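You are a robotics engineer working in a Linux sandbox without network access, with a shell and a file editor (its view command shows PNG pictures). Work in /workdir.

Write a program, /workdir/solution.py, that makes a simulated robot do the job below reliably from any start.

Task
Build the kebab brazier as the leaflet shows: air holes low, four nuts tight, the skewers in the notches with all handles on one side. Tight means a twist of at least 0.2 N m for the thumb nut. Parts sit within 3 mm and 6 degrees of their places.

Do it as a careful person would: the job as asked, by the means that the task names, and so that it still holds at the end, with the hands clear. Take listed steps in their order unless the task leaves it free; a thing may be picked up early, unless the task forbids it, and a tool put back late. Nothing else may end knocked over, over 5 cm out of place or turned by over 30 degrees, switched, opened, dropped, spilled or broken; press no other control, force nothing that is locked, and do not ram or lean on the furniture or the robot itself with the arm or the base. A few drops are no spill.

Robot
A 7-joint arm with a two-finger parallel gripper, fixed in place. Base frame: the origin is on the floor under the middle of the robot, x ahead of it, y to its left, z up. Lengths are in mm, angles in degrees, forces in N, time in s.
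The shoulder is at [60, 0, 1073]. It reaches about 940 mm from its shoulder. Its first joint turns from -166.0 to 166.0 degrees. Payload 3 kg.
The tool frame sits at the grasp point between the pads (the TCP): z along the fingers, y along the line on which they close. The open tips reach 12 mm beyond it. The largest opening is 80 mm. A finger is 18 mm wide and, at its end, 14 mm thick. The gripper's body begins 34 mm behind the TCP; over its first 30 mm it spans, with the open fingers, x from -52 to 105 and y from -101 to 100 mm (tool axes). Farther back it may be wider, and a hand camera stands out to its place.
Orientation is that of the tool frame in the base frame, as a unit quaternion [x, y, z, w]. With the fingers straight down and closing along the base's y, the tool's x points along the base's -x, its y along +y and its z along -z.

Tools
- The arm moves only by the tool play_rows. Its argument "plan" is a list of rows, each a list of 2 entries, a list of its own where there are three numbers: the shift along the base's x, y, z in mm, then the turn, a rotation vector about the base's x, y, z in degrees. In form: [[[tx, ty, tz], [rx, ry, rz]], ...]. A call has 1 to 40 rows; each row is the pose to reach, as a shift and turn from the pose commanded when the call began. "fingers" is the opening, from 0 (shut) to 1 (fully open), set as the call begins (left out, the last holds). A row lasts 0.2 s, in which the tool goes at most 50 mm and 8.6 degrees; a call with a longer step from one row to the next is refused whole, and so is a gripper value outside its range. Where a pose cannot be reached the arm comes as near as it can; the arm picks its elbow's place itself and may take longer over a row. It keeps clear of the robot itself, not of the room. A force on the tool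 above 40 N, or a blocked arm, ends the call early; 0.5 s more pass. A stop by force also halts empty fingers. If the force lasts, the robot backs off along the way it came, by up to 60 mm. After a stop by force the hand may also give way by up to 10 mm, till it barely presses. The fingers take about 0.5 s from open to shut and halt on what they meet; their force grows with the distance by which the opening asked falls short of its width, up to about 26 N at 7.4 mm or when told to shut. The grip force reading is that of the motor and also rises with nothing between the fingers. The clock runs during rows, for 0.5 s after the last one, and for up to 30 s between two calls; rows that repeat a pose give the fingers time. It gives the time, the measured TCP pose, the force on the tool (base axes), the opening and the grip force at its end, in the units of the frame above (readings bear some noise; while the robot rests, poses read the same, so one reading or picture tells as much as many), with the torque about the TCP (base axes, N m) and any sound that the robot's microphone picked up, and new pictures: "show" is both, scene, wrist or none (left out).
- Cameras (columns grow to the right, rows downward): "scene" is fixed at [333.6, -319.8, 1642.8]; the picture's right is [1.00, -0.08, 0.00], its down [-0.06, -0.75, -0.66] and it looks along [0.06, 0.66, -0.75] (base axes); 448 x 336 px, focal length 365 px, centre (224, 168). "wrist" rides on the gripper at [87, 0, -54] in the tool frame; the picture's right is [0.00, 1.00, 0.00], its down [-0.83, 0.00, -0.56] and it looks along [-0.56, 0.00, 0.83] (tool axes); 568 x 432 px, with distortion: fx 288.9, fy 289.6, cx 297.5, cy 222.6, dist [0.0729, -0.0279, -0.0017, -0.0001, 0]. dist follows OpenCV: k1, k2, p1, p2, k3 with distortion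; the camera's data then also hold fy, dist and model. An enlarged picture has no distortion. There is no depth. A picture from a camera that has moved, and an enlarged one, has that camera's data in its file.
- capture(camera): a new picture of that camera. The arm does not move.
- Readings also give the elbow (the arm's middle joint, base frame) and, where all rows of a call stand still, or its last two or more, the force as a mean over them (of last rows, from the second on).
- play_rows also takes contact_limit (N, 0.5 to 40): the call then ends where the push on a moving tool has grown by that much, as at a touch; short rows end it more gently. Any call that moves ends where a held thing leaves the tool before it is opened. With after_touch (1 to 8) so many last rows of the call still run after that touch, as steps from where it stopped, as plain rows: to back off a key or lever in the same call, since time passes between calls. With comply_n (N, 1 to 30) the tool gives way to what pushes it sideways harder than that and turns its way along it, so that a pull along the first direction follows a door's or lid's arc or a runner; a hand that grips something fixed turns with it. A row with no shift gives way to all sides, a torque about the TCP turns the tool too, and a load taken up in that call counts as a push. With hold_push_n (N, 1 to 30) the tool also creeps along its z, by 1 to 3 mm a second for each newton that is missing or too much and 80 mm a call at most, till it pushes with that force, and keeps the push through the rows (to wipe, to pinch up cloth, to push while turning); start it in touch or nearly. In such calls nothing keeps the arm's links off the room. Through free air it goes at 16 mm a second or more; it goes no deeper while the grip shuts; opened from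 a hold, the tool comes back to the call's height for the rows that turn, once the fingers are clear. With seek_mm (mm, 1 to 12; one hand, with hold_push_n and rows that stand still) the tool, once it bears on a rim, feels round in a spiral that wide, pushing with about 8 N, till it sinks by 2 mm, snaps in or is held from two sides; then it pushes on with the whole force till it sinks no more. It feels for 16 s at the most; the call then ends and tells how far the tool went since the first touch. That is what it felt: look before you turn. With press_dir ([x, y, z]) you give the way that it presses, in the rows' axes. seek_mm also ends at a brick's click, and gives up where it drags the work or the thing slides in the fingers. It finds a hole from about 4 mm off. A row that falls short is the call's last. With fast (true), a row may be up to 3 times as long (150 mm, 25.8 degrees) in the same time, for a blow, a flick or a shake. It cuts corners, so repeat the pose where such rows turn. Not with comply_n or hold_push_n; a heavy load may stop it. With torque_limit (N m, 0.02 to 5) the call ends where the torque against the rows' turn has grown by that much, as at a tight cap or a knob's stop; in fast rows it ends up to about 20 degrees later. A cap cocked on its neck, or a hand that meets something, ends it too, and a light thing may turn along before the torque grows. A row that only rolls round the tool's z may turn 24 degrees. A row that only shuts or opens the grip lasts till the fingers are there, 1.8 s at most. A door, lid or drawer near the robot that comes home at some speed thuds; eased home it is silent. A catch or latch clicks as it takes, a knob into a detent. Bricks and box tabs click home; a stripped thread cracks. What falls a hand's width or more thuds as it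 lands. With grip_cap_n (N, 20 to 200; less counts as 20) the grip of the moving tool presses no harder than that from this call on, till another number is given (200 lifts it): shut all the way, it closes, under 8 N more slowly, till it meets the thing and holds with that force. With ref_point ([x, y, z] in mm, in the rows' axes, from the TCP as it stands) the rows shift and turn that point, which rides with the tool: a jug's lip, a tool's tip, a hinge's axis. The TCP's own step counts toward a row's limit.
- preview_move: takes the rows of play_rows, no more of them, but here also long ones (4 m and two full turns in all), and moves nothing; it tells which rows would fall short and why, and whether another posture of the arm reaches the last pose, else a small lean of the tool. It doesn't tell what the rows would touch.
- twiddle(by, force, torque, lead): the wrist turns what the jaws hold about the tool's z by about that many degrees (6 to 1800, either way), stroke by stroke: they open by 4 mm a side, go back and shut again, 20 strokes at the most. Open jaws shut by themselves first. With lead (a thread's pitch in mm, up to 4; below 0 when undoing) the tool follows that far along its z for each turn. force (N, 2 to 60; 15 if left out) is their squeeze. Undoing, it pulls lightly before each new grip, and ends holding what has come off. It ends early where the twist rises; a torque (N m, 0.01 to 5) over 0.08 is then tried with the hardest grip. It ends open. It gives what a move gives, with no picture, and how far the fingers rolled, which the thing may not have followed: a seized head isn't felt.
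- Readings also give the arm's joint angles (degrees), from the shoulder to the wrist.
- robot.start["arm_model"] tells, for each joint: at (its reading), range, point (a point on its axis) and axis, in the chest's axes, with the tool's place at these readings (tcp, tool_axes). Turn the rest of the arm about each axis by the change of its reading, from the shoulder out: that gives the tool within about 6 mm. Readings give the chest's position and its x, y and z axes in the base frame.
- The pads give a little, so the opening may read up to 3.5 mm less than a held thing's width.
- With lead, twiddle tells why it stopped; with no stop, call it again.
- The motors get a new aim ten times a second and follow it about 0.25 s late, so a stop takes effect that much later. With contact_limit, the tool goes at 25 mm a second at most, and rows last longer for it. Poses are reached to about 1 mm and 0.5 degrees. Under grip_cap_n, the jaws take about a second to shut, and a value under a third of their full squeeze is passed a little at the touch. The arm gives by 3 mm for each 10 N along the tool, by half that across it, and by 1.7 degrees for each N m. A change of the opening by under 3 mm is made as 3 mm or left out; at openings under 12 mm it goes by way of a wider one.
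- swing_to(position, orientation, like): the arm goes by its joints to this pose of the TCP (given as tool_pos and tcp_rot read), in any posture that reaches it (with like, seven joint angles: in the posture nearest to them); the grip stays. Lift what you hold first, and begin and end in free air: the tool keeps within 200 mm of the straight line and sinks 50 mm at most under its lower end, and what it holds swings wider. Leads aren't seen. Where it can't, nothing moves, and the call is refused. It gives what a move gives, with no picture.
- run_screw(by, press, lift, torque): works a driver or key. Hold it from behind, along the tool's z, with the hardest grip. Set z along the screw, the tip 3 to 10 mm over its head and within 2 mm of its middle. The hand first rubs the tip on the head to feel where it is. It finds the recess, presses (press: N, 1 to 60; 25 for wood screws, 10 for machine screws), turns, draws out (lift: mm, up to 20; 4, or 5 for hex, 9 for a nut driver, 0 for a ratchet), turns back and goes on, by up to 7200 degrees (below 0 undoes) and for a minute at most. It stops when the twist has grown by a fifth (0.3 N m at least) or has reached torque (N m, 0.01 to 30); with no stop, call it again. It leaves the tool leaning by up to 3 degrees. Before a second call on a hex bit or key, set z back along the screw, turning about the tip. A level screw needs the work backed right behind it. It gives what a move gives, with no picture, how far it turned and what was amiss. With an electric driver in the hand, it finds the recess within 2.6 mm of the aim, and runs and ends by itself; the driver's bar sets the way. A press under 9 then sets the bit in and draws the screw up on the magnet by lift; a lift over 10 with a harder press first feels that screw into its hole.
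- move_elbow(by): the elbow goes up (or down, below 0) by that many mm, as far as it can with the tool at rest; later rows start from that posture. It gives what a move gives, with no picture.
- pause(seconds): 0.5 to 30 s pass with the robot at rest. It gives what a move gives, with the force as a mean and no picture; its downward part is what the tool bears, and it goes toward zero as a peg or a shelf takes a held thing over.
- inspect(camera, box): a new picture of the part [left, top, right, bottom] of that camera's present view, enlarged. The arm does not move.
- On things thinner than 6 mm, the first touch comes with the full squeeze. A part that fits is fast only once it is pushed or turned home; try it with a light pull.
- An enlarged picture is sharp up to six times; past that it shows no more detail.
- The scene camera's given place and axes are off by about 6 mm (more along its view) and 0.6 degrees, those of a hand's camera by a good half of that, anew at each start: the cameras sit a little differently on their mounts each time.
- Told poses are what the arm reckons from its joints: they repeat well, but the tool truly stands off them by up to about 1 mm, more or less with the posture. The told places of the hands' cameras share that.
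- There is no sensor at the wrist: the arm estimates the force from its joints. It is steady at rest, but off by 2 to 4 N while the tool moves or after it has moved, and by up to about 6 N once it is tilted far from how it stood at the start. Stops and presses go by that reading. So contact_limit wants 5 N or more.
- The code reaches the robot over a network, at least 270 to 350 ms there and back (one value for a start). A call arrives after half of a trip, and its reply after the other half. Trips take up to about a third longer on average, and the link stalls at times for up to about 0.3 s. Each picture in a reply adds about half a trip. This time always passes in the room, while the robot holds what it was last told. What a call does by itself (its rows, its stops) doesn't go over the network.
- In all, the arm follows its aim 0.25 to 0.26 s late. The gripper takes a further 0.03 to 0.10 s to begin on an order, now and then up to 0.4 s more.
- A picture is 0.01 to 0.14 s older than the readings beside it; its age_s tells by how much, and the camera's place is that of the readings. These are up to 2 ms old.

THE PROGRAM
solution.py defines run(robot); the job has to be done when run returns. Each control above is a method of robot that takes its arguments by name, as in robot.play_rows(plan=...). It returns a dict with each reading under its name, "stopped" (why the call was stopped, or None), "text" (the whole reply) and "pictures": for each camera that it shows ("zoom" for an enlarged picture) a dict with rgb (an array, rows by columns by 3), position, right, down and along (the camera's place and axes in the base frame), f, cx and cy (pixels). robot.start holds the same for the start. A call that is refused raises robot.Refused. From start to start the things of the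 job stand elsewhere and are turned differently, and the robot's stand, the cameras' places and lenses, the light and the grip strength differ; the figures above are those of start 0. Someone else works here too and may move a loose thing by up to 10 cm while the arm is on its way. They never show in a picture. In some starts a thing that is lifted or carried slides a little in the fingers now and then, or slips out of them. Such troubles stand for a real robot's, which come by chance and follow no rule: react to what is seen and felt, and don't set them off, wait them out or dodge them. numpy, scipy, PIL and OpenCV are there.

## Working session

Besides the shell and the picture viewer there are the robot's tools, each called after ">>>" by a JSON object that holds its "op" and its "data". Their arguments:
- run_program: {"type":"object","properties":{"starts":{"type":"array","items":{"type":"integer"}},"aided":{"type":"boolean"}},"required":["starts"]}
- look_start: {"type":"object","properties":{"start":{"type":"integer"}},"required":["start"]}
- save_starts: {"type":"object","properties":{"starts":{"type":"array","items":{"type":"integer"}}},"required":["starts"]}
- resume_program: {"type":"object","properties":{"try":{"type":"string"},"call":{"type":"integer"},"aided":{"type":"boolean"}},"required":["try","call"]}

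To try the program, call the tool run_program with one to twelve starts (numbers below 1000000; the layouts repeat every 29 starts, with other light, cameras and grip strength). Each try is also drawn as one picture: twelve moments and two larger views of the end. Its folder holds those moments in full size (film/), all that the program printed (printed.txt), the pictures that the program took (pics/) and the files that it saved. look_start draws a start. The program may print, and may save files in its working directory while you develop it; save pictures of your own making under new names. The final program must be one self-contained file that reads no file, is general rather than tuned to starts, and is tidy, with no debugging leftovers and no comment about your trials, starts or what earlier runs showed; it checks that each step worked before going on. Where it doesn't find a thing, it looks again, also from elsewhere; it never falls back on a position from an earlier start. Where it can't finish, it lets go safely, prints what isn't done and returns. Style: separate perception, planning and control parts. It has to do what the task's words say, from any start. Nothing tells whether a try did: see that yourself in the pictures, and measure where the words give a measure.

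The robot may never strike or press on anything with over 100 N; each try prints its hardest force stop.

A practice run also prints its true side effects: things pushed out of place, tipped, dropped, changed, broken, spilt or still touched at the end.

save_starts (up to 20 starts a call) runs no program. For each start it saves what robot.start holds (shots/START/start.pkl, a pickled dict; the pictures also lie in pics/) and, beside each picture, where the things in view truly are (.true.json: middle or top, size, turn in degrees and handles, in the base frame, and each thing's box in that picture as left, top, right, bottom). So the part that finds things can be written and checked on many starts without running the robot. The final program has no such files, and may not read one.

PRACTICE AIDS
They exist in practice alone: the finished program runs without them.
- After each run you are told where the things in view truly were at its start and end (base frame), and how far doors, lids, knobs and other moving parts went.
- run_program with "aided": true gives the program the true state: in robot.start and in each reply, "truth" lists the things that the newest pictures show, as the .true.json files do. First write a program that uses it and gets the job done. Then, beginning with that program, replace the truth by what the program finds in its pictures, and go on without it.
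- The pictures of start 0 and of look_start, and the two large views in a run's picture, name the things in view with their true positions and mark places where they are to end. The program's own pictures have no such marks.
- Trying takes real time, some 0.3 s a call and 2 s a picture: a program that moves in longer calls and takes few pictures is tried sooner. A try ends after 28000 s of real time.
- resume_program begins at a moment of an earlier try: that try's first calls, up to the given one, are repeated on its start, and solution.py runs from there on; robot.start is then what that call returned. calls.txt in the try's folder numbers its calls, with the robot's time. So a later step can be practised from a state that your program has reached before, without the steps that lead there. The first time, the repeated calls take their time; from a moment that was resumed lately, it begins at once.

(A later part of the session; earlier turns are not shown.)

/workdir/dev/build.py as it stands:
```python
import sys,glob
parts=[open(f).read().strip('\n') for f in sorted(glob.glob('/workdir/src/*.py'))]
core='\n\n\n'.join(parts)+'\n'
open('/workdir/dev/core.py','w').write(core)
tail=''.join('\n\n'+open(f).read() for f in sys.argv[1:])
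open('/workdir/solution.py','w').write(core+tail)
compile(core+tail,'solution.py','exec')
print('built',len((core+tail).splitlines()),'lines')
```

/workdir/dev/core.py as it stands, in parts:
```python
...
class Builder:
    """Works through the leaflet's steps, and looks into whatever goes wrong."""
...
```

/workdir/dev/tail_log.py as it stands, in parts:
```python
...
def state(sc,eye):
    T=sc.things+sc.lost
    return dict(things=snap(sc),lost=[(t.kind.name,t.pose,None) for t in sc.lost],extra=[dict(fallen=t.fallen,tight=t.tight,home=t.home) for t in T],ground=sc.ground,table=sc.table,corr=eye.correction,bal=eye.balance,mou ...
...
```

```bash
cd /workdir && cat src/20_parts.py src/47_tracking.py
```

```text
# ----------------------------------------------------------------------------
# The things of the job. Each has its origin under its middle and x along its length.
# ----------------------------------------------------------------------------

Feature = namedtuple("Feature", "shape colour")
Patch = namedtuple("Patch", "solid colour")
CORNERS = [(1, 1), (-1, 1), (-1, -1), (1, -1)]
ROD_X, ROD_Y, ROD_SHOULDER, ROD_TOP = 115.0, 55.0, 88.0, 100.0
FLOOR = 18.0
WALL = 62.0
NOTCH_PITCH = 38.0
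SLOT_PITCH, SLOT_FLOOR = 42.0, 5.0
NUT_TRAVEL = 6.8
TOLERANCE = 3.0


class Kind:
    """What one kind of thing takes up, and what shows of it.

    Its features show over the table, its details over the base, and its marks when it has fallen.
    """

    def __init__(self, name, solid, features, patches, folds=2, stances=(np.eye(4),), details=None, marks=None):
        self.name = name
        self.solid = solid
        self.features = features
        self.details = details or features
        self.marks = marks or features
        self.patches = patches
        self.colours = [patch.colour for patch in patches]
        self.folds = folds
        self.stances = list(stances)
        corners = np.vstack(solid.corners())
        self.middle = (corners.min(0) + corners.max(0)) / 2
        self.size = np.ptp(corners, axis=0)
        self.skin = solid.skin(10.0 if self.size.max() > 300 else 5.0)

    def twins(self, frame):
        """The poses in which the thing looks the same."""
        return [frame @ turn(z=360 * index / self.folds) for index in range(self.folds)]

    def resting(self, attitude):
        """The thing in an attitude, with its middle over the origin and its lowest point at height 0."""
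        corners = np.vstack([piece for feature in self.marks for piece in feature.shape])
        return shift(*-transform(attitude, self.middle)[:2], -transform(attitude, corners)[:, 2].min()) @ attitude


class Thing:
    """One thing. Its carrier is the base or the rack, if it sits in one; its stand is where it last rested."""

    def __init__(self, kind, frame, carrier=None):
        self.kind = kind
        self.pose = self.home = self.stand = frame
        self.carrier = carrier
        self.fallen = self.tight = False
        self.failed_grips = []

    @property
    def centre(self):
        return transform(self.pose, self.kind.middle)

    @property
    def solid(self):
        return self.kind.solid.at(self.pose)

    @property
    def skin(self):
        return transform(self.pose, self.kind.skin)


def base_kind():
    tray = Solid.of((both(130.6), both(71), (13.7, 23.5)))
    rods = Solid.of(*[((ROD_X * x - 3, ROD_X * x + 3), (ROD_Y * y - 3, ROD_Y * y + 3), (FLOOR, ROD_TOP))
                      for x, y in CORNERS])
    rims = Solid.of(*[extent for side in (-1, 1) for extent in (
        (both(130.6), (side * 67.5, side * 71)[::side], (0, 23.5)),
        ((side * 127, side * 130.6)[::side], both(71), (0, 23.5)))])
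    floor = Solid.of((both(130.6), both(71), (8, FLOOR)))
    shanks, tips = ([lathe(*rings, centre=(ROD_X * x, ROD_Y * y), sides=12) for x, y in CORNERS]
                    for rings in (((3, 24), (3, 96.5), (1.95, ROD_TOP)), ((1.95, ROD_TOP),)))
    rim = Feature(tray.corners(), BLACK)
    return Kind("base", floor + rims + rods, [rim], [Patch(tray, BLACK)],
                details=[rim, Feature(shanks, MIRROR), Feature(tips, MIRROR)])


def post_kind():
    tops = [box((3.5, 9.7), (3.5, 9.7), [WALL]) * (x, y, 1) for x, y in CORNERS]
    block = np.vstack([box((5, 8.45), (5, 8.45), [0]), box((2.5, 10.95), (2.5, 10.95), (2.5, 59)), tops[0]])
    sides = Feature([block * (x, y, 1) for x, y in CORNERS] + [lathe((5.7, 0), (5.7, 61))], RED)
    solid = Solid.of((both(11), both(11), (0, WALL)))
    return Kind("post", solid, [sides], [Patch(solid, RED)], folds=4, details=[sides, Feature(tops, MIRROR)])


def plate_kind(name, length, holes):
    solid = Solid.of((both(length / 2), both(1.25), (0, 60)))
    edge = box(both(length / 2), both(1.27), (59.9, 60))
    sheet = np.vstack([box(both(length / 2), both(1.27), (5, 60)), box(both(length / 2 - 2.5), both(1.27), [0])])
    row = Solid.of(*[((x - 3.5, x + 3.5), both(3.5), (8.5, 15.5)) for x in holes])
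    holes = [transform(shift(x, 0, 12) @ turn(x=90), lathe((3.75, 0), sides=12)) for x in holes]
    top = Solid.of((both(length / 2), both(1.5), (59.5, 60.5)))
    return Kind(name, solid, [Feature([edge], STEEL), Feature([edge], MIRROR)], [Patch(row, HOLE), Patch(top, RIDGE)],
                details=[Feature([edge], MIRROR), Feature([sheet], MIRROR)],
                marks=[Feature([sheet], MIRROR), Feature(holes, MIRROR)])


def grate_kind():
    bars = Solid.of((both(100), both(42), (0, 12)))
    tops = [box((x - 2, x + 2), both(37.5), [12]) for x in range(-96, 97, 12)]
    sides = [box(both(100), (y - 2, y + 2), [12]) for y in both(40)]
    handle = [transform(shift(0, 0, 47) @ turn(y=90), lathe((4, -23), (4, 23), sides=8))]
    handle += [np.vstack([lathe((4, z), centre=(x * side, 0), sides=8) for x, z in ((24, 12), (21, 47))])
               for side in (-1, 1)]
    return Kind("grate", bars + Solid.of((both(28), both(4), (12, 51))),
                [Feature(tops + sides, MIRROR), Feature(handle, MIRROR)], [Patch(bars, IRON), Patch(bars, BLACK)],
                details=[Feature(tops, SHEEN), Feature(sides + handle, MIRROR)])


def rail_kind():
    bar = Solid.of((both(127), both(11), (0, 6)))
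    ends = np.r_[-102.5, NOTCH_PITCH * np.arange(-2, 3), 102.5]
    teeth = [np.vstack([box((left + gap, right - gap), both(3), zs) for gap, zs in ((3.5, (6, 13)), (7.5, [18]))])
             for left, right in zip(ends, ends[1:])]
    holes = [lathe((3.8, 6), centre=(x, 0), sides=12) for x in both(ROD_X)]
    whole = Feature(bar.corners() + teeth, BLACK)
    return Kind("rail", bar + Solid.of((both(99), both(3), (6, 18))), [whole], [Patch(bar, BLACK)],
                details=[Feature(bar.corners(), MIRROR), Feature(teeth, SHEEN)],
                marks=[whole, Feature(teeth + holes, MIRROR)])


def nut_kind():
    shape = [lathe((13.4, 14.5), (13.4, 24.7), (11, 26)), lathe((6.8, 0), (6.8, 15)), lathe((9, 0), (6.8, 4.5))]
    head = Solid.of((both(13.5), both(8), (14.5, 26)), (both(8), both(13.5), (14.5, 26)))
    return Kind("nut", head + Solid.of((both(8), both(8), (0, 14.5))), [Feature(shape, BRASS)],
                [Patch(head, BRASS)], folds=24, details=[Feature(shape, MIRROR)])


def skewer_kind():
    """Unlike the others, a skewer has its origin on its axis. The point is at +x."""
    handle = Solid.of(((-120, -56), both(8), both(8)))
    blade = Solid.of(((-56, 120), both(2.5), both(2.5)))
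    grip = transform(turn(y=90), lathe((5.8, -120), (7.75, -113.5), (7.75, -60.5), (6.8, -56)))
    steel = np.vstack([box((-56, 108), both(2.5), both(2.5)), [(120, 0, 0)]])
    stances = [shift(-90, 0, height) @ turn(y=dip) @ shift(90) for height, dip in ((9, 1.9), (24.5, 0), (13, -12))]
    return Kind("skewer", handle + blade, [Feature([grip], BROWN), Feature([steel], MIRROR)],
                [Patch(handle, BROWN)], 1, stances)


def rack_kind():
    bars = Solid.of(*[(both(114), (SLOT_PITCH * slot + side * 2.25, SLOT_PITCH * slot + side * 12)[::side], (0, 20))
                      for slot in (-1, 0, 1) for side in (-1, 1)])
    solid = bars + Solid.of((both(114), both(54), (0, SLOT_FLOOR)))
    tops = [corners[corners[:, 2] > 0] for corners in bars.corners()]
    whole, middle_plate = Solid.of((both(114), both(54), (0, 20))), Solid.of((both(108), both(1.5), (64, 65)))
    return Kind("rack", solid, [Feature(solid.corners(), WOOD), Feature(tops, MIRROR)],
                [Patch(whole, WOOD), Patch(middle_plate, GLEAM)])


def rest_kind():
    bars = Solid.of(*[(both(104), (55 * side - 7, 55 * side + 7), (0, 22)) for side in (-1, 1)],
                    *[((86 * side - 7, 86 * side + 7), both(48), (0, 10)) for side in (-1, 1)])
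    return Kind("skewer rest", bars, [Feature(bars.corners(), WOOD)], [Patch(bars, WOOD)])


def leaflet_kind():
    lean = turn(x=60)
    sheet = Solid.of((both(214), (0, 305), (-4, 0))).at(lean)
    figures = Solid.of(((65, 140), (33, 75), (0, 0)), ((-147, -57), (25, 80), (0, 0))).at(lean)
    face = transform(lean, box(both(214), (0, 305), [0]))
    return Kind("leaflet", sheet, [Feature([face], MIRROR)], [Patch(figures, INK)], folds=1)


BASE, POST, GRATE, RAIL, NUT, SKEWER = base_kind(), post_kind(), grate_kind(), rail_kind(), nut_kind(), skewer_kind()
LONG_PLATE, SHORT_PLATE = plate_kind("long plate", 216, range(-88, 89, 22)), plate_kind("short plate", 96, (-26, 0, 26))
PLATES = (LONG_PLATE, SHORT_PLATE)
RACK, REST, LEAFLET = rack_kind(), rest_kind(), leaflet_kind()
RACK_LOAD = ([(LONG_PLATE, shift(0, y, SLOT_FLOOR)) for y in (0, SLOT_PITCH)]
             + [(SHORT_PLATE, shift(x, -SLOT_PITCH, SLOT_FLOOR)) for x in both(64)])

POST_TOP = FLOOR + WALL
SKEWER_OFFSET = 24.0
SEATS = {POST: [shift(ROD_X * x, ROD_Y * y, FLOOR) for x, y in CORNERS],
         LONG_PLATE: [shift(0, y, FLOOR) for y in both(ROD_Y)],
         SHORT_PLATE: [level_pose(x, 0, FLOOR, 90) for x in both(ROD_X)],
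         GRATE: [shift(0, 0, FLOOR)],
         RAIL: [shift(0, y, POST_TOP) for y in both(ROD_Y)],
         NUT: [shift(ROD_X * x, ROD_Y * y, POST_TOP + 6) for x, y in CORNERS],
         SKEWER: [level_pose(NOTCH_PITCH * notch, -SKEWER_OFFSET, POST_TOP + 9, 90) for notch in range(-2, 3)]}
STEPS = list(SEATS)


def in_slot(kind, frame):
    """A plate's pose in the rack's frame, set squarely into the nearest slot."""
    x, y, _ = transform(frame, kind.middle)
    return shift(x, y - wrap(y, SLOT_PITCH), SLOT_FLOOR) @ kind.resting(pose(rotation=np.round(frame[:3, :3])))


def pad_solid(opening):
    return Solid.of(*[(both(9), (side * opening / 2, side * (opening / 2 + 9.1))[::side], (-4.7, 10.05))
                      for side in (-1, 1)])


def finger_solid(opening):
    half = opening / 2
    return Solid.of(*[extent for side in (-1, 1) for extent in (
        (both(9), (side * half, side * (half + 14))[::side], (-5, 12)),
        (both(9), (side * (half + 5), side * (half + 21))[::side], (-15, -5)),
        (both(10), (side * (half + 5), side * (half + 26))[::side], (-34, -15)))])


HAND_BODY = Solid.of((both(24), both(101), (-50, -34)), (both(32), both(101), (-105, -50)),
                     ((-52, -30), both(16), (-72, -35)), ((72, 110), both(16), (-80, -46)),
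                     ((30, 80), both(10), (-95, -60)), (both(55), both(55), (-260, -105)))
# ----------------------------------------------------------------------------
# Perception: following a known thing from close by
# ----------------------------------------------------------------------------

def is_slotted(thing, rack):
    skin = transform(inverse(rack.pose), thing.skin)
    foot = skin[skin[:, 2] < RACK.size[2] - 4]
    return (thing.kind in PLATES and len(foot) > 10 and np.abs(wrap(foot[:, 1], SLOT_PITCH)).mean() < 7
            and np.all(np.abs(foot.mean(0)[:2]) < RACK.size[:2] / 2)
            and abs(thing.pose[:3, 1] @ rack.pose[:3, 1]) > 0.96)


def track_standing(scene, thing, views, search, held=NOTHING):
    """The fit of a thing that should still be about where it was. A plate in the rack may lean to either side."""
    kind = thing.kind
    toppled, reach = tilt_of(thing.pose) > 12, search / 2
    features = kind.marks if toppled else kind.details if scene.is_over_base(thing) else kind.features
    if is_slotted(thing, scene.rack):
        pivot = pose(thing.skin[np.argsort(thing.skin[:, 2])[:20]].mean(0), scene.rack.pose[:3, :3])
        spread = (search, 0.7, 0, 0.6 * search, 0, 0.5)
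        steps = [move(x=way * search) for move in (shift, turn) for way in both(0.8)]
        if toppled:
            steps, reach = [shift(x) @ turn(x=lean) for x in (0, -10, 10) for lean in range(-14, 15, 2)], 16
    else:
        pivot = level_pose(*thing.centre, yaw_of(thing.pose))
        spread = (search, search, 0, 0, 0, {POST: 8.0, NUT: 8.0 * toppled}.get(kind, 1.5))
        steps = [pose(0.8 * search * heading(way)) for way in range(0, 360, 90)]
    pivot, others = inverse(thing.pose) @ pivot, (scene.solid(thing) + held).grown(-0.5)
    fits = [fit_pose(views, features, thing.pose, spread, search, pivot, others)]
    for step in steps if fits[0].support < 0.7 else ():
        start = thing.pose @ pivot @ step @ inverse(pivot)
        fits.append(fit_pose(views, features, start, spread, reach, pivot, others))
    return max(fits, key=lambda fit: fit.count * (1.15 if fit is fits[0] else 1))


def end_support(scene, thing, view):
    """The share of a thing's crosswise edges that show. Its sides look the same wherever it has slid along them."""
    found = []
    for feature in thing.kind.features:
        points, pixels, normals = outline(view, feature.shape, thing.pose, scene.solid(thing), 2.0)
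        lengthwise = unit(view.project(transform(thing.pose @ shift(1), points)) - pixels)
        crosswise = np.abs(np.sum(lengthwise * normals, axis=1)) > 0.7
        found += list(np.isfinite(find_edges(view, feature.colour, pixels[crosswise], normals[crosswise], 2.5)))
    return np.mean(found) if len(found) > 5 else 1.0


def has_slid(rail, view):
    """Whether, seen from close over a rail, the shaded wall of one of its notches is off its place."""
    camera = transform(inverse(rail.pose), view.position)[0]
    wall = np.sign(camera) * (NOTCH_PITCH * np.round((abs(camera) - 50) / NOTCH_PITCH) - 3.5)
    offsets = np.arange(-27, 28)
    points = transform(rail.pose, box(wall + offsets, (-1, 0, 1), (8, 10, 12))).reshape(len(offsets), -1, 3)
    shade = sample(view.cue(darkness), view.project(points)).mean(1)
    return abs(offsets[8:-8][np.argmax(shade[8:-8] - np.maximum(shade[:-16], shade[16:]))]) > 5


def track_base(scene, base, views, guess, held=NOTHING):
    """The fit of the base with the posts and nuts on it. Its rim alone is easily taken for its shadow."""
    riders, onto_base = scene.riders(base), inverse(base.pose)
    features = BASE.details + [Feature(placed(onto_base @ thing.pose, feature.shape), feature.colour)
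                               for thing in riders if thing.kind in (POST, NUT) for feature in thing.kind.features]
    others = scene.solid(base, *riders) + held
    work = Solid.union(thing.solid for thing in riders).at(onto_base).grown(-2.5)

    def fit(start):
        return fit_pose(views, features, start, (1, 1, 0, 0, 0, 0.3), 3, others=others + work.at(start))

    unmoved = fit(guess)
    if unmoved.support > 0.7:
        return unmoved
    moved = max((fit(pose(3.5 * heading(way)) @ guess) for way in range(0, 360, 45)), key=merit)
    return moved if moved.count > 1.35 * unmoved.count else unmoved


def track_holder(scene, holder, views, guess, held=NOTHING, asides=(0, 10, -10)):
    """The fit of the rack or the skewers' rest. It may have been pushed aside, so its rim is sought first."""
    features, others = holder.kind.features, scene.solid(holder) + held

    def fit(shown, start, search):
        return fit_pose(views, shown, start, np.array([1, 1, 0, 0, 0, 0.3]) * search / 3, search, others=others)

    starts = [guess] + [fit(features[:1], guess @ shift(y=aside), 13).pose for aside in asides]
    return max((fit(features, start, 3) for start in starts), key=lambda each: each.count)


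def track_slots(scene, place, view, held):
    """A plate's place, moved to where its two posts truly stand."""
    posts = sorted(scene.of_kind(POST), key=lambda post: distance(post.pose, place))[:2]
    ends, seen = [], []
    for post in posts:
        ends.append(place @ shift(transform(inverse(place), post.centre)[0]))
        fit = track_standing(scene, post, [view], 2, held)
        trust = fit.count / (fit.count + 8) * (fit.support > 0.5 and distance(fit.pose, ends[-1]) < 4)
        seen.append(blend(ends[-1], fit.pose, trust)[:3, 3])
    skew = bearing(seen[1] - seen[0]) - bearing((ends[1] - ends[0])[:3, 3])
    return level_pose(*np.mean(seen, axis=0), yaw_of(place) + skew)


def has_swung(plate, view, tool):
    """Whether the near top corner of a held plate has left its place in the picture."""
    end = np.sign(plate.pose[:3, 0] @ tool[:3, 0]) * plate.kind.size[0] / 2
    corner = transform(plate.pose, box([end], spaced(-0.6, 0.6, 0.3), [plate.kind.size[2]]))
    pixels = view.project(corner)
    onward = view.project(corner + 1.8 * tool[:3, 0]) - pixels
    return np.isfinite(find_edges(view, MIRROR, pixels, unit(onward), np.linalg.norm(onward[0]))).mean() < 0.5


def track_held(scene, thing, view, tool):
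    """The fit of a thing between the pads, where it may have slid and swung."""
    kind, pivot = thing.kind, inverse(thing.pose) @ tool
    features, others = kind.details, scene.solid()
    if roll_of(pivot) > 45:
        starts = [tool @ turn(x=roll) @ inverse(pivot) for roll in (0, 5, -5, 10, -10)]
        return max((fit_pose([view], kind.marks, start, (2, 0.4, 2, 4, 4, 1), 4, pivot, others) for start in starts),
                   key=merit)

    def likelihood(fit):
        moved = inverse(tool) @ fit.pose @ pivot
        return fit.support - 0.005 * (distance(moved, np.eye(4)) + angle(moved, np.eye(4)))

    starts = [tool @ shift(x, 0, z) @ turn(y=swing) @ inverse(pivot) for swing in (0, 2.5, -2.5, 5, -5)
              for x, z in ((0, 0), (2, 0), (-2, 0), (4, 0), (-4, 0), (0, 3), (0, 6), (0, 9))]
    rough = max((fit_pose([view], features, start, (1, 0.4, 1, 0.3, 1, 0.3), 1.5, pivot, others) for start in starts),
                key=likelihood)
    return fit_pose([view], features, rough.pose, (3, 0.4, 5, 0.3, 3, 0.3), 0.5, pivot, others)
```

```bash
cd /workdir && cat dev/rec.py tmp/u1.py tmp/p1.py dev/par.sh; ls dev tmp | head -150
```

```text
import sys; sys.path.insert(0,'/workdir/dev')
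from off import *
from PIL import Image
KINDS={k.name:k for k in (BASE,POST,GRATE,RAIL,NUT,SKEWER,LONG_PLATE,SHORT_PLATE,RACK,REST,LEAFLET)}
NAMES['nut']='thumb nut'
class Rec:
    def __init__(s,run):
        s.dir=f'/workdir/runs/{run}'; s.d=pickle.load(open(s.dir+'/rec.pkl','rb')); s.shots={x['n']:x for x in s.d['shots']}; s.events=s.d['events']
        for e in s.events: e['n']=s.d['shots'][e['shot']]['n']
    def shot(s,n):
        import glob
        x=s.shots[n]; F=sorted((g for g in glob.glob(s.dir+'/pics/*.png') if '/000_' not in g),key=lambda g:int(g.split('/')[-1].split('_')[0])); f=F[len(F)-len(s.shots)+list(s.shots).index(n)]
        return Shot(dict(x['pic'],rgb=np.array(Image.open(f).convert('RGB'))),x['tool'],x['opening'])
    def view(s,n):
        x=s.shot(n); return View(x.picture,s.d['corr'],s.d['bal'],finger_solid(x.opening).at(x.tool))
    def scene(s,e):
        th=[Thing(KINDS[k],p) for k,p,c in e['scene']]; sc=Scene(th[0].pose); sc.things=th; sc.base=th[0]
        for t,(k,p,c) in zip(th,e['scene']): t.carrier=c and [u for u in th if u.kind.name==c][0]
        return sc
def wide(sc,g):
    if len(g)==4: return g
    back=transform(inverse(sc.base.pose),np.c_[g,np.zeros(len(g))])[:,1].max()
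    return transform(sc.base.pose,[(-688,back,0),(688,back,0),(688,-263,0),(-688,-263,0)])[:,:2]
def review_case(R,i):
    r=R.d['reviews'][i]; sc=R.scene(r); sc.ground=wide(sc,r['ground']); sc.lost=[Thing(KINDS[k],p) for k,p in r['lost']]
    k,p,j=r['suspect']; t=sc.things[j] if j is not None else next((x for x in sc.lost if np.allclose(x.pose,p)),None) or Thing(KINDS[k],p)
    if j is None: t.fallen=True
    return sc,[R.view(n) for n in r['shots']],t,[x for n in r['shots'] for x in R.shots[n]['truth'] or []]
def load_state(run,call):
    st=pickle.load(open(f'/workdir/runs/{run}/state{call}.pkl','rb')); start=pickle.load(open(f'/workdir/runs/{run}/rec.pkl','rb'))['start']
    th=[Thing(KINDS[k],p) for k,p,c in st['things']]; sc=Scene(th[0].pose); sc.things=th; sc.base=th[0]; sc.ground=wide(sc,st['ground']); sc.table=st['table']
    for t,(k,p,c) in zip(th,st['things']): t.carrier=c and [u for u in th if u.kind.name==c][0]
    for t,extra in zip(th,st.get('extra',[])): t.__dict__.update(extra)
    return Planner(Kinematics(start),sc)
def plan_view(sc,out='/workdir/tmp/a.png',extra=(),k=1.0):
    pts=np.vstack([t.skin for t in sc.things])[:,:2]; lo=np.minimum(pts.min(0),0)-40; hi=pts.max(0)+40; im=np.full((*((hi-lo)*k).astype(int)[::-1],3),255,np.uint8)
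    px=lambda p:np.int32(np.c_[p[:,0]-lo[0],hi[1]-p[:,1]]*k)
    for r in (500,650,800): cv2.circle(im,tuple(px(np.array([[60,0]]))[0].tolist()),int(r*k),(200,200,200))
    for s,col in [(t.solid,(0,0,255) if t.fallen else (0,0,0)) for t in sc.things]+[(e,(255,0,0)) for e in extra]:
        for c in s.corners(): cv2.polylines(im,[cv2.convexHull(px(c))],True,col)
    if out: cv2.imwrite(out,im)
    return im
def survey_case(run):
    import re
    R=Rec(run); first=int(re.search(r'(?:PLAN|SETBACK) #(\d+)',open(R.dir+'/out.txt').read()).group(1))
    ns=[n for n in R.shots if n<=first]; st=pickle.load(open(f'{R.dir}/state{first}.pkl','rb'))
    truth={}
    for n in ns:
        for t in R.shots[n]['truth'] or []: truth[t['name'],tuple(np.round(t['centre']))]=t
    return R,[R.view(n) for n in ns],st,list(truth.values())
def any_survey(run):
    if run[:3] in('018','019'):
        corr,bal,B,things,st=pickle.load(open(f'/workdir/tmp/scene{run.split("start")[-1]}.pkl','rb'))
        shots=[Shot(*s) for s in pickle.load(open(f'/workdir/runs/{run}/survey.pkl','rb'))['shots']]
        return [View(x.picture,corr,bal,finger_solid(x.opening).at(x.tool)) for x in shots],B,st['truth']
    R,vs,st,T=survey_case(run); return vs,st['things'][0][1],T
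import sys,time; sys.path.insert(0,'/workdir/dev')
from rec import *
def pitch(t): return round(np.degrees(np.arctan2(t[2,0],-t[2,2])))
def show(p,Bi): return p and '%s %s %s->%s t%d w%d x%d z%d p%d r%d o%d c%d'%(p.action,p.thing.kind.name,transform(Bi,p.thing.centre).round(),transform(Bi,p.outcome.centre).round(),tilt_of(p.outcome.pose),p.grip.width,p.grip.tool[0,3],p.grip.tool[2,3],pitch(p.pick.tool),roll_of(p.pick.tool),p.pick.opening,p.cost)
for a in sys.argv[1:]:
    run,n,k=a.split(':'); pl=load_state(run,int(n)); kind=KINDS[k.replace('_',' ')]; sc=pl.scene; Bi=inverse((sc.rack if kind in PLATES else sc.base).pose)
    print(a,[(t.kind.name[:5],*transform(Bi,t.centre).round().astype(int).tolist(),round(tilt_of(t.pose))) for t in sc.loose(*(PLATES if kind in PLATES else [kind]))])
    for _ in range(12):
        if not pl.first_open(kind): break
        t=time.time(); p=pl.next_move(pl.first_open(kind)); print('   %.1fs'%(time.time()-t),show(p,Bi),flush=True)
        if p is None: break
        if p.action is TIGHTEN: p.thing.tight=True; continue
        if p.action is TOW: sc.move(sc.rack,pose((p.place.tool-p.pick.tool)[:3,3])@sc.rack.pose); continue
        sc.things.remove(p.thing); sc.things.append(p.outcome)
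        if p.outcome.kind is NUT: p.outcome.tight=True
import sys; sys.path.insert(0,'/workdir/dev')
from off import *
KINDS={k.name:k for k in list(STOCK)+[LONG_PLATE,SHORT_PLATE]}
def mkscene(s):
    c,b,B,T,st=pickle.load(open(f'/workdir/tmp/scene{s}.pkl','rb'))
    sc=Scene(B); rack=None
    for n,p in T[1:]:
        sc.things.append(Thing(KINDS[n],p,rack if 'plate' in n else None))
        if n=='rack': rack=sc.things[-1]
    feet=np.vstack([t.skin for t in sc.things]); sc.ground=cv2.convexHull(np.float32(feet[feet[:,2]<sc.table+12,:2]))[:,0]
    return sc,st
def gd(g): return '(x%d y%d r%d p%d)'%(g.tool[0,3],round(yaw_of(g.tool)),round(np.degrees(np.arcsin(g.tool[2,1]))),round(np.degrees(np.arcsin(g.tool[2,0]))))
def pitch(t): return round(np.degrees(np.arctan2(t[2,0],-t[2,2])))
def pd(p): return '%s %s w%d p%d r%d>p%d r%d t%d c%.0f'%(p.action,p.thing.kind.name,p.grip.width,pitch(p.pick.tool),roll_of(p.pick.tool),pitch(p.place.tool),roll_of(p.place.tool),tilt_of(p.place.frame),p.cost)
def after(pl,p):
    if p.action is TOW: pl.scene.move(pl.scene.rack,p.place.frame@inverse(p.pick.frame)@pl.scene.rack.pose); return pl
    p.outcome.tight=True
    return pl.supposing([p.thing],[p.outcome])
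def simulate(sc,k,steps=STEPS):
    pl=Planner(k,sc); out=[]; bad=[]
    for i,kind in enumerate(steps):
        o=[]
        for it in range(30):
            if not pl.is_open(kind): break
            p=pl.next_move(kind)
            if p is None:
                o.append('NONE %s'%[transform(inverse(sc.base.pose),t.pose[:3,3]).round().tolist()+[int(k.radius(t.centre))] for t in pl.scene.loose(kind)]); bad+=pl.scene.loose(kind)
                pl=pl.supposing(pl.scene.loose(kind),[Thing(kind,x,sc.base) for x in pl.free_seats(kind)]); break
            pl=after(pl,p)
            if p.action is not SEAT or p.cost>20: o.append(pd(p))
        if o: out.append(kind.name[:5]+': '+', '.join(o))
    return out,bad
if __name__=='__main__':
  for s in sys.argv[1:]:
    sc,st=mkscene(s); t0=time.time(); out,bad=simulate(sc,Kinematics(st))
    print(s,'%.0fs'%(time.time()-t0),' | '.join(out),flush=True)
#!/bin/bash
# usage: par.sh script  (runs over layouts 0..19 on two cores)
export OMP_NUM_THREADS=1 OPENBLAS_NUM_THREADS=1
python3 $1 0 1 2 3 4 5 6 7 8 9 > /workdir/tmp/o1 2>&1 & python3 $1 10 11 12 13 14 15 16 17 18 19 > /workdir/tmp/o2 2>&1; wait; cat /workdir/tmp/o1 /workdir/tmp/o2
dev:
build.py
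core.py
core_old.py
dig.sh
ed.py
final.py
lib0.py
meas.py
meas2.py
multi.py
nuts.sh
off.py
par.sh
par2.sh
rec.py
res.sh
sdig.sh
sum.py
tail_dragtest.py
tail_drops.py
tail_e1.py
tail_e2.py
tail_e3.py
tail_e4.py
tail_e5.py
tail_e6.py
tail_e7.py
tail_edge.py
tail_k.py
tail_log.py
tail_notight.py
tail_plates.py
tail_resume.py
tail_rolltest.py
tail_s.py
tail_stress.py
tail_survey.py
tail_t.py
tail_x.py

tmp:
HE.pkl
HE2.pkl
a.png
a.txt
b.png
c1.py
c2.py
cmp14.py
core_ctx14_base.py
d1.py
d2.py
d3.py
d4.py
d5.py
d6.py
d7.py
d8.py
e.py
e1.py
e1.txt
e14.py
e15.py
e16.py
e17.py
e18.py
e19.py
e2.py
e20.py
e21.py
e3.py
e3.txt
e30.py
e31.py
e32.py
e33.py
e4.py
e7.py
ed1.py
f1.py
f2.py
f2.sh
f2_0.txt
f2_1.txt
fall0.pkl
fall1.pkl
fall10.pkl
fall13.pkl
fall16.pkl
fall8.pkl
fin.txt
g1.py
g2.py
g3.py
g4.py
g5.py
g6.py
h1.py
h2.py
h2_0.pkl
h2_1.pkl
h2s.py
h3.py
h4.py
h5.py
h6.py
he0.npy
k1.py
k2.py
k3.py
k4.py
k5.py
k6.py
list14.py
m1.py
m2.py
m3.py
m4.py
m5.py
m6.py
m7.py
mont.py
n1.py
o1
o2
o3
p1.py
p2.py
p3.py
p4.py
p5.py
patch1.py
pl14.py
pl14.txt
pl15.py
q1.py
q2.py
r1.py
r2.py
railprof.pkl
reg14.py
reg14_base_0.pkl
reg14_base_1.pkl
reg14_v1_0.pkl
reg14_v1_1.pkl
reg14_v2.log
reg14_v2_0.pkl
reg14_v2_1.pkl
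reg14_v2b.log
```

```bash
cd /workdir && cat > dev/tail_first.py <<'E'
def _first(b):
    pickle.dump(state(b.scene,b.eye),open('state0.pkl','wb'))
Builder.build=_first
E
python3 dev/build.py dev/tail_log.py dev/tail_first.py && cat dev/tail_rolltest.py
```

```text
built 2967 lines
wrapm(Arm,'rub',after=lambda r,a,w:P('  rub',w,np.array(G['rep']['wrist_force']),'z %.1f'%(a.pose[2,3]-740),a.stopped))
_rf=Handler.roll_flat
def _roll_flat(h,t):
    h.eye.look(); P('BEFORE',terr(SKEWER,t.pose)); _rf(h,t); h.eye.look(); P('AFTER',terr(SKEWER,t.pose))
Handler.roll_flat=_roll_flat
def build(b):
    sc,pl,h=b.scene,b.planner,b.handler
    def go(kind):
        for _ in range(10):
            while sc.doubtful: b.look_into(sc.doubtful[0]); del sc.doubtful[0]
            if not sc.vacant(kind): return
            try: b.clear_hand(); h.carry_out(pl.seating(kind) or pl.next_move(kind))
            except Setback as s: P('SETBACK',s); sc.doubt(*s.suspects)
    go(POST); go(RAIL)
    full=GRIPS[SKEWER]
    for want in (45,40,48,36,45):
        GRIPS[SKEWER]=[g for g in full if g.width>10 and abs(roll_of(g.tool)-20)<2]
        p=pl.seating(SKEWER); GRIPS[SKEWER]=full
        if p is None: P('no rolled grip'); p=pl.seating(SKEWER); want=20
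        try:
            h.grasp(p); h.lift(p.thing); t=p.thing; t.fallen=True
            way=min((1,-1),key=lambda s:roll_of(p.place.frame@turn(x=s*want)@p.grip.tool))
            h.in_hand=h.in_hand@turn(x=-way*want); tool=p.place.frame@inverse(h.in_hand); P('roll',roll_of(tool))
            h.deliver(p.place._replace(tool=tool),sc.base); h.rise(); h.roll_flat(t); h.inspect(t)
        except Setback as s: P('SETBACK',s); sc.doubt(*s.suspects); b.clear_hand()
        while sc.doubtful: b.look_into(sc.doubtful[0]); del sc.doubtful[0]
Builder.build=build
```

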